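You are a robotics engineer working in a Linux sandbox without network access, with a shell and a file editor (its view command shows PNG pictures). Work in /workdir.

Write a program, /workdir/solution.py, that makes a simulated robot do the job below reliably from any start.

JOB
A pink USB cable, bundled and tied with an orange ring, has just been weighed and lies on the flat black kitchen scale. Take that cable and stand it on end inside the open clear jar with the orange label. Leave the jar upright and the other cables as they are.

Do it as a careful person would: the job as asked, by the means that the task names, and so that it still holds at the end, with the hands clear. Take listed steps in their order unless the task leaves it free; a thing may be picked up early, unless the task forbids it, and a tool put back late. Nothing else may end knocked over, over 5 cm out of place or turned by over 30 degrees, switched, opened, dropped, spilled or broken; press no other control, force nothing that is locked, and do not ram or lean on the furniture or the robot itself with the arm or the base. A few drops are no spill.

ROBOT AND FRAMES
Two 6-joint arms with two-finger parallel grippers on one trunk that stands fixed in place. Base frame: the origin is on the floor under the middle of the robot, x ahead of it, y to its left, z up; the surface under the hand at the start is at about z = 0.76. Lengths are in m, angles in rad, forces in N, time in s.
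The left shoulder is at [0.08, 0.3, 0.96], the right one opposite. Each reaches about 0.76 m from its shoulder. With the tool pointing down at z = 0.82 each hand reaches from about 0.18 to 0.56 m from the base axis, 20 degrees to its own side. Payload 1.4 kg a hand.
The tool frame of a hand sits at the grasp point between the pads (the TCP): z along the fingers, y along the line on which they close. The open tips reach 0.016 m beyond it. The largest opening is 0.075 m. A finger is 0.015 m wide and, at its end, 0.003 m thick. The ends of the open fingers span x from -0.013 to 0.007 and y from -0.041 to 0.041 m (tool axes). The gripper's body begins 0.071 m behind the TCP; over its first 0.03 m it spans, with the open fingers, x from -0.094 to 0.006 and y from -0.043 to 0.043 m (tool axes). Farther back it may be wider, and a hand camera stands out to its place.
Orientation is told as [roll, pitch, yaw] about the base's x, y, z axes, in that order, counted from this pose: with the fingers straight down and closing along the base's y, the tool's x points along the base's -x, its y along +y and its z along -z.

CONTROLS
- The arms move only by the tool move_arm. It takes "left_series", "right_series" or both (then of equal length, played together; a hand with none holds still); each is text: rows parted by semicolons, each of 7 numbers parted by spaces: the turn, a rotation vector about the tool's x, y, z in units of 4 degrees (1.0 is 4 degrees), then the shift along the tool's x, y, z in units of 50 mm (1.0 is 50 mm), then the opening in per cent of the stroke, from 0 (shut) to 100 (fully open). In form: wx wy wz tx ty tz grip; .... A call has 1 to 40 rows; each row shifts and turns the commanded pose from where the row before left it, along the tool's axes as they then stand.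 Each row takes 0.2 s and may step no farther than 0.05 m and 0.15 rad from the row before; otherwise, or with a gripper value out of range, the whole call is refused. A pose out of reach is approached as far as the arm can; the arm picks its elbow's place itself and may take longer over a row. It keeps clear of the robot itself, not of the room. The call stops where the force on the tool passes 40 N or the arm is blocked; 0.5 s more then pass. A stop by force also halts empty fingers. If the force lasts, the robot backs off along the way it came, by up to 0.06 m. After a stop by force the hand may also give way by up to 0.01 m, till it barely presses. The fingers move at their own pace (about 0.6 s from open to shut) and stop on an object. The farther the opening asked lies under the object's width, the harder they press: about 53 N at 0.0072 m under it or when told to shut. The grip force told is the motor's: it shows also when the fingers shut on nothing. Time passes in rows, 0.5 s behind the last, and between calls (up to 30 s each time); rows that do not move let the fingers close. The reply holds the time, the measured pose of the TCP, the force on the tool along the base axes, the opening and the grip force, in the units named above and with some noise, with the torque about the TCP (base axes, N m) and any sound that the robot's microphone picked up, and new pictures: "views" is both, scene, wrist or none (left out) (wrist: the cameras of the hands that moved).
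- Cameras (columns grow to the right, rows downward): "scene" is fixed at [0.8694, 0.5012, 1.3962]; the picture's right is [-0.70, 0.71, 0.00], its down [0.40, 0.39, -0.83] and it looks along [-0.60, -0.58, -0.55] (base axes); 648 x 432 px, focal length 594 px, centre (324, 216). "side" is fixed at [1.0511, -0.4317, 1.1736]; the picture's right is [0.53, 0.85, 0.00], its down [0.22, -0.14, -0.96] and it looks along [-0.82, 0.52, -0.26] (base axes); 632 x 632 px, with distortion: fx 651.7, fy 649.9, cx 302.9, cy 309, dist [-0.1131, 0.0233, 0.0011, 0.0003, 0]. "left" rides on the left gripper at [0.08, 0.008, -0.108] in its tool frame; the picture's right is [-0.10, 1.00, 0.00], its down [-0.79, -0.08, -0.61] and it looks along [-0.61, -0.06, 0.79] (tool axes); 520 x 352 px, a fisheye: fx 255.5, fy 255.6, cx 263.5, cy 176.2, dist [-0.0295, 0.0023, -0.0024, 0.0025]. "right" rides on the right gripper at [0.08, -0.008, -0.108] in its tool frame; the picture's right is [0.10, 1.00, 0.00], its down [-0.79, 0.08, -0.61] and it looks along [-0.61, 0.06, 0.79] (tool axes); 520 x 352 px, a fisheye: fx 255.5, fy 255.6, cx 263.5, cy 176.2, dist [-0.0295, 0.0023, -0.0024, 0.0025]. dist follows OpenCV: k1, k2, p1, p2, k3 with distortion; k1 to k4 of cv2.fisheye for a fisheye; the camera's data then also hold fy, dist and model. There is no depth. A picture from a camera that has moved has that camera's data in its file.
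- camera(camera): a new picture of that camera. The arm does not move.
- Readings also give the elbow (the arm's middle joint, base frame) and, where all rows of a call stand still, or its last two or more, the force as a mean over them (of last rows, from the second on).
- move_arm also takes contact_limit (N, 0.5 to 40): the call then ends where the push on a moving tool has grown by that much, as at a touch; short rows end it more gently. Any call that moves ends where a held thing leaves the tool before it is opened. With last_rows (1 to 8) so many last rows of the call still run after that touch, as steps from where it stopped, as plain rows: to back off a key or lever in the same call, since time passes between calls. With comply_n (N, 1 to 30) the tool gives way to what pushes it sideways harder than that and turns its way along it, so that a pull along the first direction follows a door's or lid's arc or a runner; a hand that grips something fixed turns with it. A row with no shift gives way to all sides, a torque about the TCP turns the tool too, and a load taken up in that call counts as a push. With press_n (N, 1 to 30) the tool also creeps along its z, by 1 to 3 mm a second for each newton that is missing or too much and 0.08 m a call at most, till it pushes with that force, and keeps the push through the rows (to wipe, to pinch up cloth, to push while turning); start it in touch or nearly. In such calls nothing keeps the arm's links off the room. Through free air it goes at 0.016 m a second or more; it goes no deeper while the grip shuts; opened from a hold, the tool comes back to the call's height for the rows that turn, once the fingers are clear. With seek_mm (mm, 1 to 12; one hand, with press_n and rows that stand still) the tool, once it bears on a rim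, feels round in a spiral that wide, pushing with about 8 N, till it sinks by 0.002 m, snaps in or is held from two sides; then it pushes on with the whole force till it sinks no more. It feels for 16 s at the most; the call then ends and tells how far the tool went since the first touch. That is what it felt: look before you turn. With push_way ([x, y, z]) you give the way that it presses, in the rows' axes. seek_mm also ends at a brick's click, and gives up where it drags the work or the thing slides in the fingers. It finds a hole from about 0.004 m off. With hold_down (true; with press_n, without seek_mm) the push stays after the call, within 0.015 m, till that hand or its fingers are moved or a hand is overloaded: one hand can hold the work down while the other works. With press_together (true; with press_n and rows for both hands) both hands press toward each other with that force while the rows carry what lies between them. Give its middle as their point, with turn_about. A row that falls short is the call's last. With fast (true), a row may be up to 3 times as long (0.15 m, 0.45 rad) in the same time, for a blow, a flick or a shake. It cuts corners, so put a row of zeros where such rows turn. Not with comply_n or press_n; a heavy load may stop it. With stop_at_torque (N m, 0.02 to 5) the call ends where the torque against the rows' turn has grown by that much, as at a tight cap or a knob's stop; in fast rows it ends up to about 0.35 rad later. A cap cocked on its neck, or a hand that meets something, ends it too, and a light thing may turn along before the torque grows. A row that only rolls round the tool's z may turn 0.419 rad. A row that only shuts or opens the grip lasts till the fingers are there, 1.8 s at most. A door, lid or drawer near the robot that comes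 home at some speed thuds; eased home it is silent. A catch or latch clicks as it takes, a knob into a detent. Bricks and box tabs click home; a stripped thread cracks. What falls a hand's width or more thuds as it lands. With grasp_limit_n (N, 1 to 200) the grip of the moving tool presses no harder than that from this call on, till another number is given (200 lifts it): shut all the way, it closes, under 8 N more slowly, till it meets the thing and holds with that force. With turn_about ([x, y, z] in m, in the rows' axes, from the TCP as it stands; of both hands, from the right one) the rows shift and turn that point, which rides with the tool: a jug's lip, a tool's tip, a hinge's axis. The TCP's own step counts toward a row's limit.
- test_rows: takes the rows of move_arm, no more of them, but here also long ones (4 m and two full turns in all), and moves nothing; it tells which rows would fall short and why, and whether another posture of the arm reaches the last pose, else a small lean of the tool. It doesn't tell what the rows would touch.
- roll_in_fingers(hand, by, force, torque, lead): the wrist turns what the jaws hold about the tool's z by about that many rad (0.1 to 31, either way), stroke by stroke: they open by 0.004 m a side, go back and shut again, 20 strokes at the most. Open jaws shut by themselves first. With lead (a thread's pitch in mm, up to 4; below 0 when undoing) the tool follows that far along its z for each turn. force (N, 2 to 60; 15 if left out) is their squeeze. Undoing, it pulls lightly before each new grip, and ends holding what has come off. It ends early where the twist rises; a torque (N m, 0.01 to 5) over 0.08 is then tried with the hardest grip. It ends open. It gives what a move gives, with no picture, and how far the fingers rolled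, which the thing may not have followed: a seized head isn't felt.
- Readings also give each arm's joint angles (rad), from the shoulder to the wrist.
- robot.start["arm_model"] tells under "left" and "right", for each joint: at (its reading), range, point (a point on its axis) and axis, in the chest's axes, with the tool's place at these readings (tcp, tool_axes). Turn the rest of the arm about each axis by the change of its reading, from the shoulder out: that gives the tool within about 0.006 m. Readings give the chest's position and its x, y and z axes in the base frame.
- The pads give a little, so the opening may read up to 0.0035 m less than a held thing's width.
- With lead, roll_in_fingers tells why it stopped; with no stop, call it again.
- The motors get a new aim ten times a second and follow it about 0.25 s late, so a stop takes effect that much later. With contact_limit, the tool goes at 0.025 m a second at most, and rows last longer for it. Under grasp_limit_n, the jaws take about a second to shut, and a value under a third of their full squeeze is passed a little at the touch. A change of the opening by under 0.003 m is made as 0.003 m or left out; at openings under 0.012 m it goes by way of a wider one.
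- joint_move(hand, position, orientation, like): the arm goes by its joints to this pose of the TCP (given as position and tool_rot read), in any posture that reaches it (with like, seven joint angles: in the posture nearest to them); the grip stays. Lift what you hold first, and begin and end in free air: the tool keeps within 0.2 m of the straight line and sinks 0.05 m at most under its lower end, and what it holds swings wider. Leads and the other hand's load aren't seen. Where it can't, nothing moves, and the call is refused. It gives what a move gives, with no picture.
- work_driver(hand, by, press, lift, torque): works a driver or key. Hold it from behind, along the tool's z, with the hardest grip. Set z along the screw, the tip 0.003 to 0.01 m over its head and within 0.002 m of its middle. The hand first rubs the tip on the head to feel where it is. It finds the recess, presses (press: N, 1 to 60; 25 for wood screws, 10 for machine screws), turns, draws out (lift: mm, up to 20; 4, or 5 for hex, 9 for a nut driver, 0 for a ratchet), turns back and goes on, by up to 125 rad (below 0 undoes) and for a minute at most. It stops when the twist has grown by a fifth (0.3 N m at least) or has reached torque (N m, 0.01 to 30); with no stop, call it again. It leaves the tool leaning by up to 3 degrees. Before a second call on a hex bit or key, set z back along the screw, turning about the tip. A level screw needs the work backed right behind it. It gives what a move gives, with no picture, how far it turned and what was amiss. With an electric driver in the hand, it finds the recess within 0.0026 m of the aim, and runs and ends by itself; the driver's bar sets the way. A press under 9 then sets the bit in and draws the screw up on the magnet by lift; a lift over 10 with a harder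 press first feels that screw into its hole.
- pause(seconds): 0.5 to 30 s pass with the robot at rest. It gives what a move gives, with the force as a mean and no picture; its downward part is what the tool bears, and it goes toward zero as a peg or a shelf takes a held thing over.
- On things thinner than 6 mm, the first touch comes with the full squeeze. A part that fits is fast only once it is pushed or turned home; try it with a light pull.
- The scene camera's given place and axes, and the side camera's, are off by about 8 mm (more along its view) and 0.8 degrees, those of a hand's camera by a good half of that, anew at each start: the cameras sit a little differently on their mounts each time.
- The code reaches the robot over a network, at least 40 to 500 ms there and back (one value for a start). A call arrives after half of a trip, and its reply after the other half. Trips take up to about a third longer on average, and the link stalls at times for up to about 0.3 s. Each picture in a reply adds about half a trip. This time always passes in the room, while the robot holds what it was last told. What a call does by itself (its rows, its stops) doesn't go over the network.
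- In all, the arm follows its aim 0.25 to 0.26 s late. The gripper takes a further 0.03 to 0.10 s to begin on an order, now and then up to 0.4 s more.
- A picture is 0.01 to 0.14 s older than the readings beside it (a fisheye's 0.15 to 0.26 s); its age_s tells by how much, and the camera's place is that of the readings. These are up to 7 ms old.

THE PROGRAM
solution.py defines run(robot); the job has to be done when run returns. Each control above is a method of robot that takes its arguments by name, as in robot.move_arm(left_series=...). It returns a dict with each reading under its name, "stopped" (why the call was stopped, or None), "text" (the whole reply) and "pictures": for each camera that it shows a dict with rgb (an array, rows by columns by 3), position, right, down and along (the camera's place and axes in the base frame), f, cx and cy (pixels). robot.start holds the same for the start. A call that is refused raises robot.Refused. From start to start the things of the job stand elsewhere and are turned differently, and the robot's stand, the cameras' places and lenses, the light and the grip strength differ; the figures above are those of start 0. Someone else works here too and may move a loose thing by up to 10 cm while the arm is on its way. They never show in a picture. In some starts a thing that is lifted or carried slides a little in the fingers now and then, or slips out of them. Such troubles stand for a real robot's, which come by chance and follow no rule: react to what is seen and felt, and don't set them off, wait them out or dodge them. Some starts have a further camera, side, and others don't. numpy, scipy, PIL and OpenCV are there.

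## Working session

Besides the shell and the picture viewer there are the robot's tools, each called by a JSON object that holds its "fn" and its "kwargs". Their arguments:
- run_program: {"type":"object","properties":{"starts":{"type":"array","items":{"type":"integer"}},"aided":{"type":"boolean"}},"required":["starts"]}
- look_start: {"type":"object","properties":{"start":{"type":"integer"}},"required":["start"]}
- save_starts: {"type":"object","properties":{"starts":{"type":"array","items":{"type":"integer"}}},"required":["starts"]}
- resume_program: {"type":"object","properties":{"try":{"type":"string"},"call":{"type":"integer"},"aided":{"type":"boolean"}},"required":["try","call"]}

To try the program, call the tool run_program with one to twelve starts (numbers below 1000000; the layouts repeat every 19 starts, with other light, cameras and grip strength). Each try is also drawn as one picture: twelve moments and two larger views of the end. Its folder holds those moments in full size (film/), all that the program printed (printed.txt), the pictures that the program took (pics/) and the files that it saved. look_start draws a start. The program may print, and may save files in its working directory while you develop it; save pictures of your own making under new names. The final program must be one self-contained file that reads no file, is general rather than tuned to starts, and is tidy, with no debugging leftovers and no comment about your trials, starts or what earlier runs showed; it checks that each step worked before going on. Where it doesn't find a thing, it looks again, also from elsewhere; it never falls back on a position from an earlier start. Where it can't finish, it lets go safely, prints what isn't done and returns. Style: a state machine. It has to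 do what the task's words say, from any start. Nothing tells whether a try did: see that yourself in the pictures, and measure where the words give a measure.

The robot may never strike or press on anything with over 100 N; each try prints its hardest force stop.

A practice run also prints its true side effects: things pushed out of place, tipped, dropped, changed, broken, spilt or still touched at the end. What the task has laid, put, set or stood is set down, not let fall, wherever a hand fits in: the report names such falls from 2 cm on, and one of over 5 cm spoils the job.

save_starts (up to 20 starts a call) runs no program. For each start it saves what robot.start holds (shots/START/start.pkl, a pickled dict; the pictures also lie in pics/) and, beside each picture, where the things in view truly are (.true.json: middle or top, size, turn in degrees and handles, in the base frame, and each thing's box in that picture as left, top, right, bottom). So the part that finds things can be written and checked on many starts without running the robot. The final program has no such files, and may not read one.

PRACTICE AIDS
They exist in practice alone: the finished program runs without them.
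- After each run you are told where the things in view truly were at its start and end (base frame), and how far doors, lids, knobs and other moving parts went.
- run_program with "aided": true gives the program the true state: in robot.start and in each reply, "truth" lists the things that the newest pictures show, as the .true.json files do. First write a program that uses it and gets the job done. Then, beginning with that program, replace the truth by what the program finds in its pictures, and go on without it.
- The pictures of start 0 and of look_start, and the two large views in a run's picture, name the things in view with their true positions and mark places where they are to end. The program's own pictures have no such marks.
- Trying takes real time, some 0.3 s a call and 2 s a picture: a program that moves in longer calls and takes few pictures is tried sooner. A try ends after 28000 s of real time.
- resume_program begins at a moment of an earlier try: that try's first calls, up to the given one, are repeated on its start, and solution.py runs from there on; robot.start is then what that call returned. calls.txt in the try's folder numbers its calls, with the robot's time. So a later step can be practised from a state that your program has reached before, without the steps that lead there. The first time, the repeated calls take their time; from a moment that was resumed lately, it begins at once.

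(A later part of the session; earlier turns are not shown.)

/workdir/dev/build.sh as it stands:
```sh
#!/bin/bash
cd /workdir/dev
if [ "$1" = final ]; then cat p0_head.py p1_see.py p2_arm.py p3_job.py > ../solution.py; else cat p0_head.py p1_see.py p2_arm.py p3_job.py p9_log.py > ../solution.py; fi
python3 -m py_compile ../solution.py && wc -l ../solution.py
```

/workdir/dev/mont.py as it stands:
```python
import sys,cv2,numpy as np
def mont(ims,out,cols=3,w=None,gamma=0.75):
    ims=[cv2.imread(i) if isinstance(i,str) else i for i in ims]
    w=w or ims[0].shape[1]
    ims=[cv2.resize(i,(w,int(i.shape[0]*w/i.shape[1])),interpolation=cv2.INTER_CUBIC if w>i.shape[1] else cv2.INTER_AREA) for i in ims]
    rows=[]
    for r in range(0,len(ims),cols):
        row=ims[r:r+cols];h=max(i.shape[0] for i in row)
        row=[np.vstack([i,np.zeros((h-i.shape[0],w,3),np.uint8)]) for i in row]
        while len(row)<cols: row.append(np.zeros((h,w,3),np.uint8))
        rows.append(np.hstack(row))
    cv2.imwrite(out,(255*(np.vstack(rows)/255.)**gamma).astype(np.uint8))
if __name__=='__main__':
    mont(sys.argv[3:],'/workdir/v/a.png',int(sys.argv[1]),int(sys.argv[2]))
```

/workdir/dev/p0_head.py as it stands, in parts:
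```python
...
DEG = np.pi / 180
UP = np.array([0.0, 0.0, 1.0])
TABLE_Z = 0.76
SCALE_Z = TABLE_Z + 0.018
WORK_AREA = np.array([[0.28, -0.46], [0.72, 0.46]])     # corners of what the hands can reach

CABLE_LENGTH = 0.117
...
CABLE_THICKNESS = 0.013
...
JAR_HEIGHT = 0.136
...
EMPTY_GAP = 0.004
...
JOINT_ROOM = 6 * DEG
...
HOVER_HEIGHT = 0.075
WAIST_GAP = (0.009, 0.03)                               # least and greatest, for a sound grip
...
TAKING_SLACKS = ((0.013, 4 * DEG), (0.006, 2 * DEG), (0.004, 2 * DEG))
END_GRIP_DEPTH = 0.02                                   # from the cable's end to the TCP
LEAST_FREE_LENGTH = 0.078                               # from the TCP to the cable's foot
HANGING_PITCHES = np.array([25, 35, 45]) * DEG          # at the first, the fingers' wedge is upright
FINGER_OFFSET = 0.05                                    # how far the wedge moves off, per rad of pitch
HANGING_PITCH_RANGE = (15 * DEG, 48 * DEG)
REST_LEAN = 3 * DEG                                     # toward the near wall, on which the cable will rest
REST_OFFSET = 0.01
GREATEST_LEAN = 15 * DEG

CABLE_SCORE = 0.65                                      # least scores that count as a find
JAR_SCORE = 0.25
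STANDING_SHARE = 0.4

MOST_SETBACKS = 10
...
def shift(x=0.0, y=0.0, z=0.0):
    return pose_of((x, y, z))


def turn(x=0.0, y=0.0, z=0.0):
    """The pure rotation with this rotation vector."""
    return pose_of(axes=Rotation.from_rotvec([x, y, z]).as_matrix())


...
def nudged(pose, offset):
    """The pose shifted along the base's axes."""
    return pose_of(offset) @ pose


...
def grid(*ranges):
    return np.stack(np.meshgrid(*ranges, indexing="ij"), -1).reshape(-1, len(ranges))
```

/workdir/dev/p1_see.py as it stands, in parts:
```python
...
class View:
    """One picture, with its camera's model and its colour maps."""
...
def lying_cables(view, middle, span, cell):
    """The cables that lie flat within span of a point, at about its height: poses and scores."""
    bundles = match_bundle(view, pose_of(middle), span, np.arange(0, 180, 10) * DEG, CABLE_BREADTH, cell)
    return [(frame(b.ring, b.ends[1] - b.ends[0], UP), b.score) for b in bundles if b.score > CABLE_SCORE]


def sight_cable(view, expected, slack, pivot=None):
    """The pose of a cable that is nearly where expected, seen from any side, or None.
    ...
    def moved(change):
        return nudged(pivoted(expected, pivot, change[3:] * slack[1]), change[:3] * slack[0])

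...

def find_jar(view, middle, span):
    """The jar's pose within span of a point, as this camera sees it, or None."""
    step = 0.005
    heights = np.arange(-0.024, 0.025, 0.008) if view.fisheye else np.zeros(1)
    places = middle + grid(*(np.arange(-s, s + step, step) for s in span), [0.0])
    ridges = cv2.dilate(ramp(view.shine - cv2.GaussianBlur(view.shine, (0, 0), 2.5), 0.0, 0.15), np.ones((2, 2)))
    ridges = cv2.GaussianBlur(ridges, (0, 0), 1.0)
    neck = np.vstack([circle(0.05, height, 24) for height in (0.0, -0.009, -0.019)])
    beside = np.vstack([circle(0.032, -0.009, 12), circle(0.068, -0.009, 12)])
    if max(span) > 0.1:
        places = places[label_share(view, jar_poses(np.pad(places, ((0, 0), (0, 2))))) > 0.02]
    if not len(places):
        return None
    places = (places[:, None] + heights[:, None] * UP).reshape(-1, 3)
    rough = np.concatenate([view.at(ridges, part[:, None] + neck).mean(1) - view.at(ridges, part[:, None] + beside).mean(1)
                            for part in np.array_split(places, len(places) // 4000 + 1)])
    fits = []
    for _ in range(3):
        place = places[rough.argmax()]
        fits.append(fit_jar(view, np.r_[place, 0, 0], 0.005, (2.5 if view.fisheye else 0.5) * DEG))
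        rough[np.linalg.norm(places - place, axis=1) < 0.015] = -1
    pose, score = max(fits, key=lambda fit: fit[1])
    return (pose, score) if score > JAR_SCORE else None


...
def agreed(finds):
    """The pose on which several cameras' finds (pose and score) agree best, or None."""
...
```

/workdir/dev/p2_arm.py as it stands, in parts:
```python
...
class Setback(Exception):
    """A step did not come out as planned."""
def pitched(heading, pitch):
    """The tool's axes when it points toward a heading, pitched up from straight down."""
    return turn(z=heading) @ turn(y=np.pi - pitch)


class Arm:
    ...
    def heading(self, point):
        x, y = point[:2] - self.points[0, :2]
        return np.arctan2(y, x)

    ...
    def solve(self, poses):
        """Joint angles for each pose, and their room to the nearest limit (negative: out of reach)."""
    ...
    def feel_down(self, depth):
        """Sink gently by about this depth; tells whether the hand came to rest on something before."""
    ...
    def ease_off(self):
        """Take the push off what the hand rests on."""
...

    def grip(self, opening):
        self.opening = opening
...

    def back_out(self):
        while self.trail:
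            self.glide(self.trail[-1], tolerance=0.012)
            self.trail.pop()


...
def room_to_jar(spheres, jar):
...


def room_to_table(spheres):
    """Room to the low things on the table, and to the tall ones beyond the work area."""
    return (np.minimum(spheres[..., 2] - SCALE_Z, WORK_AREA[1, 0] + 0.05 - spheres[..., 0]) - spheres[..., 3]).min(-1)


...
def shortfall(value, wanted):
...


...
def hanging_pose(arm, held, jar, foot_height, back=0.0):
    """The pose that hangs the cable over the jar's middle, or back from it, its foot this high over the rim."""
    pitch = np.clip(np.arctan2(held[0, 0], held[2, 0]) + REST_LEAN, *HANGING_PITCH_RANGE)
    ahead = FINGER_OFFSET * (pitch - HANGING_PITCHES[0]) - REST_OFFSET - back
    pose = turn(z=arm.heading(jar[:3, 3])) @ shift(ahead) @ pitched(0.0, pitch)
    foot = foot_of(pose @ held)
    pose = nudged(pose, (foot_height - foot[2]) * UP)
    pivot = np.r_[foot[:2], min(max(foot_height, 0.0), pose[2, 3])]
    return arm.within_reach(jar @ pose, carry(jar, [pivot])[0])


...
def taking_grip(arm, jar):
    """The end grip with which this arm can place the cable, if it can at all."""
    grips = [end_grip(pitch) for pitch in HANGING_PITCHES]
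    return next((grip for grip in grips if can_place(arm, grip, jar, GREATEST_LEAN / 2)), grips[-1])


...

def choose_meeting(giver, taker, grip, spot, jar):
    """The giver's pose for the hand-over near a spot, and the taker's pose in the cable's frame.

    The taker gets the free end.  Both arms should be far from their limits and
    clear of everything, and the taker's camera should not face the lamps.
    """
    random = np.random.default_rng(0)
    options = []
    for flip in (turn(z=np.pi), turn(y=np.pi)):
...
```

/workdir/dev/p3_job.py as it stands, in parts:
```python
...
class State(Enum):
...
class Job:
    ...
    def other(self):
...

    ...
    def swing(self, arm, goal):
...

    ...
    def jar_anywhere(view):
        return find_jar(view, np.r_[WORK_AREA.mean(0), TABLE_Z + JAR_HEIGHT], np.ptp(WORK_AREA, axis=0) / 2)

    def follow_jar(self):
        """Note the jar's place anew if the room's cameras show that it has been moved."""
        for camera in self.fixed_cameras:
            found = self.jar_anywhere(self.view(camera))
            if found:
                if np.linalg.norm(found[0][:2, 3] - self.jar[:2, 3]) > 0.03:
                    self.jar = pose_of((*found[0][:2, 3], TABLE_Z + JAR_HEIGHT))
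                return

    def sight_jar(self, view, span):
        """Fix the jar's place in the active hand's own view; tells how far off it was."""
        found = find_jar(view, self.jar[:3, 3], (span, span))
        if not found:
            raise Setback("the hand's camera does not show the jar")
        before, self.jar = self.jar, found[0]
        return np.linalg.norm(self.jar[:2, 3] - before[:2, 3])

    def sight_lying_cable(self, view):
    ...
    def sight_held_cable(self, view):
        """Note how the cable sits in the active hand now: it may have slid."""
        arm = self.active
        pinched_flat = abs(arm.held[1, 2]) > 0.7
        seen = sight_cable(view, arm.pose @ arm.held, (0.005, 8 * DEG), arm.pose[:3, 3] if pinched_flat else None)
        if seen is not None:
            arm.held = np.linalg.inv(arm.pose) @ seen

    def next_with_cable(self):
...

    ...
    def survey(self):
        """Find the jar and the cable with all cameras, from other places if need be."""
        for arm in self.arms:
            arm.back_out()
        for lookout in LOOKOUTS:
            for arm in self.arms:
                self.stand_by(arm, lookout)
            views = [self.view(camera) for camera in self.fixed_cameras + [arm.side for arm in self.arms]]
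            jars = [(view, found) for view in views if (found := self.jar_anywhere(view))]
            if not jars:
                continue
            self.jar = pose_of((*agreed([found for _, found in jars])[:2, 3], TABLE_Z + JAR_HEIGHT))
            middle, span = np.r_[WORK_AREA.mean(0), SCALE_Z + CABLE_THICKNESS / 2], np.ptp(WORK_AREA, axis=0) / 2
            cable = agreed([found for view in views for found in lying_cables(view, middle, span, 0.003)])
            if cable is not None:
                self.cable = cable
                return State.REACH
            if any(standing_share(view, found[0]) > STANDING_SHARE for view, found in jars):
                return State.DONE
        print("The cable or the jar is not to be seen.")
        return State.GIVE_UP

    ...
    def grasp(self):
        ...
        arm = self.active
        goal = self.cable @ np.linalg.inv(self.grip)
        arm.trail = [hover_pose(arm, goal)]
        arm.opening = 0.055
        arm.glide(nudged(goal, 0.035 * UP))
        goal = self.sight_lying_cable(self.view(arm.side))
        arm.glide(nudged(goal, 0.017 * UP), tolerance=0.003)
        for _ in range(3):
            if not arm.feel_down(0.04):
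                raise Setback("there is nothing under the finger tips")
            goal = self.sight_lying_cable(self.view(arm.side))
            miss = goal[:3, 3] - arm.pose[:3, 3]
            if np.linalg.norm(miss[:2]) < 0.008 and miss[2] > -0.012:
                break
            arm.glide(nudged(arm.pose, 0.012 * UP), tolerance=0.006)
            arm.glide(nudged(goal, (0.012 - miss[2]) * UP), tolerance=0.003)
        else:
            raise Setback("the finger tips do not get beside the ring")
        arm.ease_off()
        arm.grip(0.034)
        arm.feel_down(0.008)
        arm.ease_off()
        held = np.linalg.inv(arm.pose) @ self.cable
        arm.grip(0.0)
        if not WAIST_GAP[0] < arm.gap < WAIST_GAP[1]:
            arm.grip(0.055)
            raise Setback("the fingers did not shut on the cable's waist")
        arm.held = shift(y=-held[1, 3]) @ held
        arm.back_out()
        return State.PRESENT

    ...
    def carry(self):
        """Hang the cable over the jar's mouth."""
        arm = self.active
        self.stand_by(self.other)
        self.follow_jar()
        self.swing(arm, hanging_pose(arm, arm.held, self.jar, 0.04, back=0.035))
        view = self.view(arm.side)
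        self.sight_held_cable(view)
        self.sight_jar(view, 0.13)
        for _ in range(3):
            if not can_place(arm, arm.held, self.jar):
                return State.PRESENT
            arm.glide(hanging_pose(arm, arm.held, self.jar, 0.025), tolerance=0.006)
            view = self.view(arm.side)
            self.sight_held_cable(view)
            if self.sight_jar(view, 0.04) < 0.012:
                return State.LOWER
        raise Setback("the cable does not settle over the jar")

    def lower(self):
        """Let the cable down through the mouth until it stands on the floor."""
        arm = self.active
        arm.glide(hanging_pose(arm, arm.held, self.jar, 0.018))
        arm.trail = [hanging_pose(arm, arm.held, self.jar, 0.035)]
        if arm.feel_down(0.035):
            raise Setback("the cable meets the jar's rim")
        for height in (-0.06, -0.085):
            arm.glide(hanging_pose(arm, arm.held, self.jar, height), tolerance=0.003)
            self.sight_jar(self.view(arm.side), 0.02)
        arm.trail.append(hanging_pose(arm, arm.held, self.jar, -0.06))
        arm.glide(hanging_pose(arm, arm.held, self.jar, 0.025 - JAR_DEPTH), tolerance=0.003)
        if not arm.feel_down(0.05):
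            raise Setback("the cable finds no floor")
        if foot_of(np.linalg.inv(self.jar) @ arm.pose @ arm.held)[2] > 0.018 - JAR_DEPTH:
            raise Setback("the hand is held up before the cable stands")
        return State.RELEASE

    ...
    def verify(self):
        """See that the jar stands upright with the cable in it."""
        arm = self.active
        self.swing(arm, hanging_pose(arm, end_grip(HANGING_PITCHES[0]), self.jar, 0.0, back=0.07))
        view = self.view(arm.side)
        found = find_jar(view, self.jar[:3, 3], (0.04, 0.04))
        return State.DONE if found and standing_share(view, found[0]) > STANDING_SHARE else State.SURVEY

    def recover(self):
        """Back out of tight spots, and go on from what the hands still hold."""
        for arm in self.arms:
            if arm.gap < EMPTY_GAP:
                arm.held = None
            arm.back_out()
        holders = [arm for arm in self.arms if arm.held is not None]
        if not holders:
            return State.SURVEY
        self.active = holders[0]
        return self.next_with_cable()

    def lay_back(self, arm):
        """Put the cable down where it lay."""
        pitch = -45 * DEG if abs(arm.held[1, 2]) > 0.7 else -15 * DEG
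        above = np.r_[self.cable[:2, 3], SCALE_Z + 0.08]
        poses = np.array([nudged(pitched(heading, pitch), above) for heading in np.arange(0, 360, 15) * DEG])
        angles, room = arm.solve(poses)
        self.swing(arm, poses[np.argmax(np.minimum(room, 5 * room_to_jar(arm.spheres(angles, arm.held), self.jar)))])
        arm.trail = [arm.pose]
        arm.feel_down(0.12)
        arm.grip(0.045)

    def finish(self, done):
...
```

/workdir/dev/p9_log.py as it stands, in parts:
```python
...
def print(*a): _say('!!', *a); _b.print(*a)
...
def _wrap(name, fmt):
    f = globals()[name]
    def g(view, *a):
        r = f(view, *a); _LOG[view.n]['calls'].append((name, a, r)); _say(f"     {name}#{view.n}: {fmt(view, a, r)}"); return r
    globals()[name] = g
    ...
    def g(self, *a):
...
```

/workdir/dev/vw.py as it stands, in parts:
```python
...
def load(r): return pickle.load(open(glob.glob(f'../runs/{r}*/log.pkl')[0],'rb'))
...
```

```bash
cd /workdir/dev && cp p0_head.py p1_see.py p2_arm.py p3_job.py /tmp/ && python3 - <<'E'
def sub(f,a,b):
    s=open(f).read(); assert s.count(a)==1,(f,a,s.count(a)); open(f,'w').write(s.replace(a,b))
# hanging pose
sub('p2_arm.py','''    pitch = np.clip(np.arctan2(held[0, 0], held[2, 0]) + REST_LEAN, *HANGING_PITCH_RANGE)
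    ahead = FINGER_OFFSET * (pitch - HANGING_PITCHES[0]) - REST_OFFSET - back
    pose = turn(z=arm.heading(jar[:3, 3])) @ shift(ahead) @ pitched(0.0, pitch)
''','''    pitch = np.clip(np.arctan2(held[0, 0], held[2, 0]), *HANGING_PITCH_RANGE)
    ahead = np.interp(pitch, HANGING_PITCH_RANGE, HANGING_OFFSETS) - back
    pose = turn(z=arm.heading(jar[:3, 3])) @ shift(ahead, -held[1, 3]) @ pitched(0.0, pitch)
''')
sub('p0_head.py','''FINGER_OFFSET = 0.05                                    # how far the wedge moves off, per rad of pitch
HANGING_PITCH_RANGE = (15 * DEG, 48 * DEG)
REST_LEAN = 3 * DEG                                     # toward the near wall, on which the cable will rest
REST_OFFSET = 0.01
''','''HANGING_PITCH_RANGE = (15 * DEG, 45 * DEG)
HANGING_OFFSETS = (-0.011, 0.015)                       # of the TCP at these pitches, with the wedge centred
''')
sub('p0_head.py','''GREATEST_LEAN = 15 * DEG
''','''GREATEST_LEAN = 12 * DEG
JAR_STANDOFFS = (0.09, 0.16, 0.02)                      # for the carrying hand's first look
''')
sub('p2_arm.py','GREATEST_LEAN / 2)','GREATEST_LEAN / 3)')
# jar search
sub('p1_see.py','''def find_jar(view, middle, span):
    """The jar's pose within span of a point, as this camera sees it, or None."""''','''def find_jar(view, middle, span, by_label=False):
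    """The jar's pose within span of a point, as this camera sees it, and its score; or None."""''')
sub('p1_see.py','    if max(span) > 0.1:\n','    if by_label:\n')
sub('p3_job.py','''        return find_jar(view, np.r_[WORK_AREA.mean(0), TABLE_Z + JAR_HEIGHT], np.ptp(WORK_AREA, axis=0) / 2)''',
'''        return find_jar(view, np.r_[WORK_MIDDLE, TABLE_Z + JAR_HEIGHT], WORK_SPAN, by_label=True)''')
sub('p0_head.py','''WORK_AREA = np.array([[0.28, -0.46], [0.72, 0.46]])     # corners of what the hands can reach
''','''WORK_MIDDLE = np.array([0.5, 0.0])                      # of the part of the table that the hands reach
WORK_SPAN = np.array([0.22, 0.46])
''')
sub('p2_arm.py','''    return (np.minimum(spheres[..., 2] - SCALE_Z, WORK_AREA[1, 0] + 0.05 - spheres[..., 0]) - spheres[..., 3]).min(-1)''',
'''    far_edge = WORK_MIDDLE[0] + WORK_SPAN[0] + 0.05
    return (np.minimum(spheres[..., 2] - SCALE_Z, far_edge - spheres[..., 0]) - spheres[..., 3]).min(-1)''')
sub('p3_job.py','''        """Note the jar's place anew if the room's cameras show that it has been moved."""
        for camera in self.fixed_cameras:''','''        """Note the jar's place anew if the room's cameras or the idle hand's show that it has been moved."""
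        for camera in self.fixed_cameras + [self.other.side]:''')
sub('p3_job.py','''        """Fix the jar's place in the active hand's own view; tells how far off it was."""
        found = find_jar(view, self.jar[:3, 3], (span, span))
        if not found:
            raise Setback("the hand's camera does not show the jar")
        before, self.jar = self.jar, found[0]
        return np.linalg.norm(self.jar[:2, 3] - before[:2, 3])
''','''        """Fix the jar's pose in the active hand's own view; tells how far off it was (endless: unseen)."""
        found = find_jar(view, self.jar[:3, 3], (span, span))
        if not found or found[1] < NEAR_JAR_SCORE:
            return np.inf
        before, self.jar = self.jar, found[0]
        return np.linalg.norm(self.jar[:2, 3] - before[:2, 3])
''')
sub('p0_head.py','''JAR_SCORE = 0.25
''','''JAR_SCORE = 0.25
NEAR_JAR_SCORE = 0.35
''')
sub('p3_job.py','''        seen = sight_cable(view, arm.pose @ arm.held, (0.005, 8 * DEG), arm.pose[:3, 3] if pinched_flat else None)
        if seen is not None:
            arm.held = np.linalg.inv(arm.pose) @ seen
''','''        for slack in HOLDING_SLACKS:
            seen = sight_cable(view, arm.pose @ arm.held, slack, arm.pose[:3, 3] if pinched_flat else None)
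            if seen is not None:
                arm.held = np.linalg.inv(arm.pose) @ seen
                return
''')
sub('p0_head.py','''END_GRIP_DEPTH =''','''HOLDING_SLACKS = ((0.005, 8 * DEG), (0.012, 15 * DEG))
END_GRIP_DEPTH =''')
sub('p3_job.py','''            middle, span = np.r_[WORK_AREA.mean(0), SCALE_Z + CABLE_THICKNESS / 2], np.ptp(WORK_AREA, axis=0) / 2
            cable = agreed([found for view in views for found in lying_cables(view, middle, span, 0.003)])
''','''            if self.active and self.active.held is not None:
                return self.next_with_cable()
            middle = np.r_[WORK_MIDDLE, SCALE_Z + CABLE_THICKNESS / 2]
            cable = agreed([found for view in views for found in lying_cables(view, middle, WORK_SPAN, 0.003)])
''')
sub('p3_job.py','''        self.swing(arm, hanging_pose(arm, arm.held, self.jar, 0.04, back=0.035))
        view = self.view(arm.side)
        self.sight_held_cable(view)
        self.sight_jar(view, 0.13)
        for _ in range(3):
''','''        for standoff in JAR_STANDOFFS:
            self.swing(arm, hanging_pose(arm, arm.held, self.jar, 0.04, standoff))
            view = self.view(arm.side)
            self.sight_held_cable(view)
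            if np.isfinite(self.sight_jar(view, 0.13)):
                break
        else:
            raise Setback("the hand's camera does not show the jar")
        for _ in range(3):
''')
sub('p3_job.py','''            self.sight_jar(self.view(arm.side), 0.02)
''','''            if self.sight_jar(self.view(arm.side), 0.02) > 0.02:
                raise Setback("the jar's mouth is not round the cable")
''')
sub('p3_job.py','''        """Back out of tight spots, and go on from what the hands still hold."""
        for arm in self.arms:
            if arm.gap < EMPTY_GAP:
                arm.held = None
            arm.back_out()
        holders = [arm for arm in self.arms if arm.held is not None]
        if not holders:
            return State.SURVEY
        self.active = holders[0]
        return self.next_with_cable()
''','''        """Note what the hands still hold, and back them out of tight spots."""
        for arm in self.arms:
            if arm.gap < EMPTY_GAP:
                arm.held = None
            arm.back_out()
        return State.SURVEY
''')
sub('p3_job.py','''        pitch = -45 * DEG if abs(arm.held[1, 2]) > 0.7 else -15 * DEG
        above = np.r_[self.cable[:2, 3], SCALE_Z + 0.08]
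        poses = np.array([nudged(pitched(heading, pitch), above) for heading in np.arange(0, 360, 15) * DEG])
        angles, room = arm.solve(poses)
        self.swing(arm, poses[np.argmax(np.minimum(room, 5 * room_to_jar(arm.spheres(angles, arm.held), self.jar)))])
        arm.trail = [arm.pose]
        arm.feel_down(0.12)
        arm.grip(0.045)
''','''        self.swing(arm, choose_laying(arm, self.cable[:3, 3], self.jar))
        arm.trail = [arm.pose]
        if not arm.feel_down(2 * HOVER_HEIGHT):
            raise Setback("there is nothing to put the cable on")
        arm.ease_off()
        arm.grip(arm.gap + 0.02)
''')
sub('p3_job.py',"if not arm.feel_down(0.04):","if not arm.feel_down(0.05):")
sub('p3_job.py',"0.0, back=0.07)","0.0, 0.08)")
sub('p2_arm.py','''def choose_meeting(''','''def choose_laying(arm, spot, jar):
    """A pose that holds the cable over a spot, as level as the arm can set it down there."""
    ways = grid(np.arange(0, 360, 15) * DEG, np.arange(-45, 76, 10) * DEG)
    poses = np.array([pitched(*way) for way in ways])
    steepness = np.abs((poses @ arm.held)[:, 2, 0])
    poses[:, :3, 3] = spot + np.outer(steepness * CABLE_LENGTH / 2, UP) - (poses @ arm.held)[:, :3, 3]
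    angles, room = arm.solve(poses)
    poses[:, 2, 3] += HOVER_HEIGHT / 2
    spheres = arm.spheres(angles)
    clear = np.minimum(room_to_jar(spheres, jar), room_to_table(spheres) + 0.02)
    return poses[np.argmin(steepness + 10 * shortfall(np.minimum(room, arm.solve(poses)[1]), JOINT_ROOM)
                           + 100 * shortfall(clear, 0.005))]


def choose_meeting(''')
sub('p9_log.py','''    def g(view, *a):
        r = f(view, *a); _LOG''','''    def g(view, *a, **k):
        a = a + tuple(k.values()); r = f(view, *a); _LOG''')
E
grep -n "WORK_AREA" *.py; ./build.sh; sed -n '/def take_over/,/def carry/p' p3_job.py
```

```text
t1.py:5:mid=WORK_AREA.mean(0);span=(WORK_AREA[1]-WORK_AREA[0])/2
1152 ../solution.py
    def take_over(self):
        """Guide the other hand onto the cable's end by its own camera, and pass the cable on."""
        giver, taker = self.active, self.other
        cable = giver.pose @ giver.held
        taker.trail = [taker.pose]
        for standoff, slack in zip(TAKING_STANDOFFS, TAKING_SLACKS):
            taker.glide(cable @ self.taking @ shift(z=-standoff))
            cable = sight_cable(self.view(taker.side), cable, slack)
            if cable is None:
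                raise Setback("the taking hand does not see the cable")
        taker.glide(cable @ self.taking, tolerance=0.003)
        held = np.linalg.inv(taker.pose) @ cable @ self.taking @ self.grip
        taker.grip(0.0)
        if not FLAT_GAP[0] < taker.gap < FLAT_GAP[1]:
            taker.grip(0.065)
            raise Setback("the fingers did not shut on the cable's end")
        taker.held, taker.trail = frame(held[:3, 3] * [1, 0, 1], held[:3, 0] * [1, 0, 1], (0, 1, 0)), []
        self.active = taker
        giver.trail = [giver.pose @ shift(z=-0.06)]
        giver.grip(0.055)
        self.stand_by(giver)
        self.sight_held_cable(self.view(taker.side))
        return self.next_with_cable()

    def carry(self):
```

```bash
cd /workdir/dev && python3 - <<'E'
def sub(f,a,b):
    s=open(f).read(); assert s.count(a)==1,(f,a,s.count(a)); open(f,'w').write(s.replace(a,b))
sub('p2_arm.py','''    def back_out(self):
''','''    def take_stock(self):
        """Forget a cable that has slipped out, and let go of what was not gripped as planned."""
        if self.gap < EMPTY_GAP:
            self.held = None
        elif self.held is None and self.opening == 0:
            self.grip(self.gap + 0.02)

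    def back_out(self):
''')
sub('p3_job.py','''            if arm.gap < EMPTY_GAP:
                arm.held = None
            arm.back_out()
        return State.SURVEY''','''            arm.take_stock()
        for arm in self.arms:
            arm.back_out()
        return State.SURVEY''')
sub('p3_job.py','''                if arm.gap < EMPTY_GAP:
                    arm.held = None
                arm.back_out()
''','''                arm.take_stock()
                arm.back_out()
''')
sub('p3_job.py','''        if not WAIST_GAP[0] < arm.gap < WAIST_GAP[1]:
            arm.grip(0.055)
''','''        if not WAIST_GAP[0] < arm.gap < WAIST_GAP[1]:
            arm.grip(0.055)
''')
sub('t1.py','mid=WORK_AREA.mean(0);span=(WORK_AREA[1]-WORK_AREA[0])/2','mid=WORK_MIDDLE;span=WORK_SPAN')
E
cat > t5.py <<'E'
"""first carry look: wide search without the label; true score, and the best score once the true place is left out"""
import sys,time
from vw import *
from multiprocessing import Pool
def one(r):
    L=pickle.load(open(r,'rb'));es=[e for e in L if e['state']=='carry' and e['cam'] in('left','right')]
    if not es: return ''
    e=es[0];V=View(e['pic']);a=[c for c in e['calls'] if c[0]=='find_jar'][0][1];t0=time.process_time()
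    f=find_jar(V,a[0],(0.13,0.13));dt=time.process_time()-t0
    fp=[find_jar(V,a[0]+d,(0.08,0.08)) for d in([0.15,0,0],[0,0.15,0],[0,-0.15,0],[0.12,-0.12,0],[0.12,0.12,0])]
    return f"{r[8:22]} {f and (f[0][:3,3]-a[0],round(f[1],2))} {dt:.1f}s fp {[x and round(x[1],2) for x in fp]}"
JAR_SCORE=0
import vw;vw.JAR_SCORE=0
for s in Pool(4).map(one,sorted(glob.glob('../runs/0*/log.pkl'))): print(s)
E
nproc; python3 t5.py
```

```text
2multiprocessing.pool.RemoteTraceback: 
"""
Traceback (most recent call last):
  File "/workdir/dev/t5.py", line 6, in one
    L=pickle.load(open(r,'rb'));es=[e for e in L if e['state']=='carry' and e['cam'] in('left','right')]
                                                    ~^^^^^^^^^
TypeError: tuple indices must be integers or slices, not str
"""

The above exception was the direct cause of the following exception:

Traceback (most recent call last):
  File "/workdir/dev/t5.py", line 14, in <module>
    for s in Pool(4).map(one,sorted(glob.glob('../runs/0*/log.pkl'))): print(s)
             ~~~~~~~~~~~^^^^^^^^^^^^^^^^^^^^^^^^^^^^^^^^^^^^^^^^^^^^^
TypeError: tuple indices must be integers or slices, not str
```

```bash
cd /workdir/dev && sed -i "s#runs/0\*/log.pkl#runs/01*/log.pkl#; s/Pool(4)/Pool(2)/" t5.py && OMP_NUM_THREADS=1 python3 t5.py
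```

```text
010_start10/lo (array([-0.017,  0.01 , -0.008]), 0.5) 0.2s fp [0.02, 0.05, 0.05, None, 0.03]
010_start11/lo (array([0.006, 0.003, 0.001]), 0.71) 0.2s fp [0.12, 0.12, 0.15, 0.06, 0.05]
010_start12/lo (array([ 0.008,  0.011, -0.004]), 0.77) 0.2s fp [0.09, 0.13, 0.12, 0.07, 0.12]
010_start13/lo (array([-0.008,  0.006, -0.005]), 0.72) 0.2s fp [0.07, 0.1, 0.09, 0.11, 0.1]
010_start14/lo (array([-0.001,  0.001,  0.011]), 0.82) 0.2s fp [0.04, 0.09, 0.06, 0.1, 0.11]
010_start15/lo (array([-0.002, -0.013, -0.001]), 0.69) 0.2s fp [0.09, 0.08, 0.07, 0.09, 0.09]
010_start16/lo (array([ 0.015, -0.006,  0.007]), 0.75) 0.2s fp [0.13, 0.1, 0.07, 0.09, 0.1]
010_start3/log (array([-0.021,  0.009, -0.   ]), 0.6) 0.2s fp [0.08, 0.13, 0.12, 0.08, 0.12]
010_start4/log (array([ 0.003, -0.002,  0.01 ]), 0.69) 0.2s fp [0.03, 0.07, 0.05, 0.02, 0.04]
010_start5/log (array([-0.004, -0.007,  0.011]), 0.73) 0.2s fp [0.05, 0.12, 0.09, 0.08, 0.05]
010_start6/log (array([ 0.006, -0.005,  0.003]), 0.75) 0.2s fp [0.11, 0.08, 0.1, 0.12, 0.05]
010_start8/log (array([-0.009,  0.015,  0.   ]), 0.69) 0.2s fp [0.1, 0.07, 0.09, 0.07, 0.06]
```

```bash
cd /workdir/dev && sed -i '/^NEAR_JAR_SCORE/d' p0_head.py && sed -i 's/ if not found or found\[1\] < NEAR_JAR_SCORE:/ if not found:/' p3_job.py && ./build.sh && cat > sm.sh <<'E'
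#!/bin/bash
# sm.sh RUNPREFIX : setbacks and grips per run
for d in /workdir/runs/$1*; do echo "$(basename $d): gaps $(grep -E 'grip .*\(0.0,\)' $d/trace.txt | sed 's/.*gap //' | tr '\n' ' ') $(grep '!!' $d/trace.txt | grep -v Done | cut -c1-110 | tr '\n' ';')"; done
E
chmod +x sm.sh
```

```text
1157 ../solution.py
```

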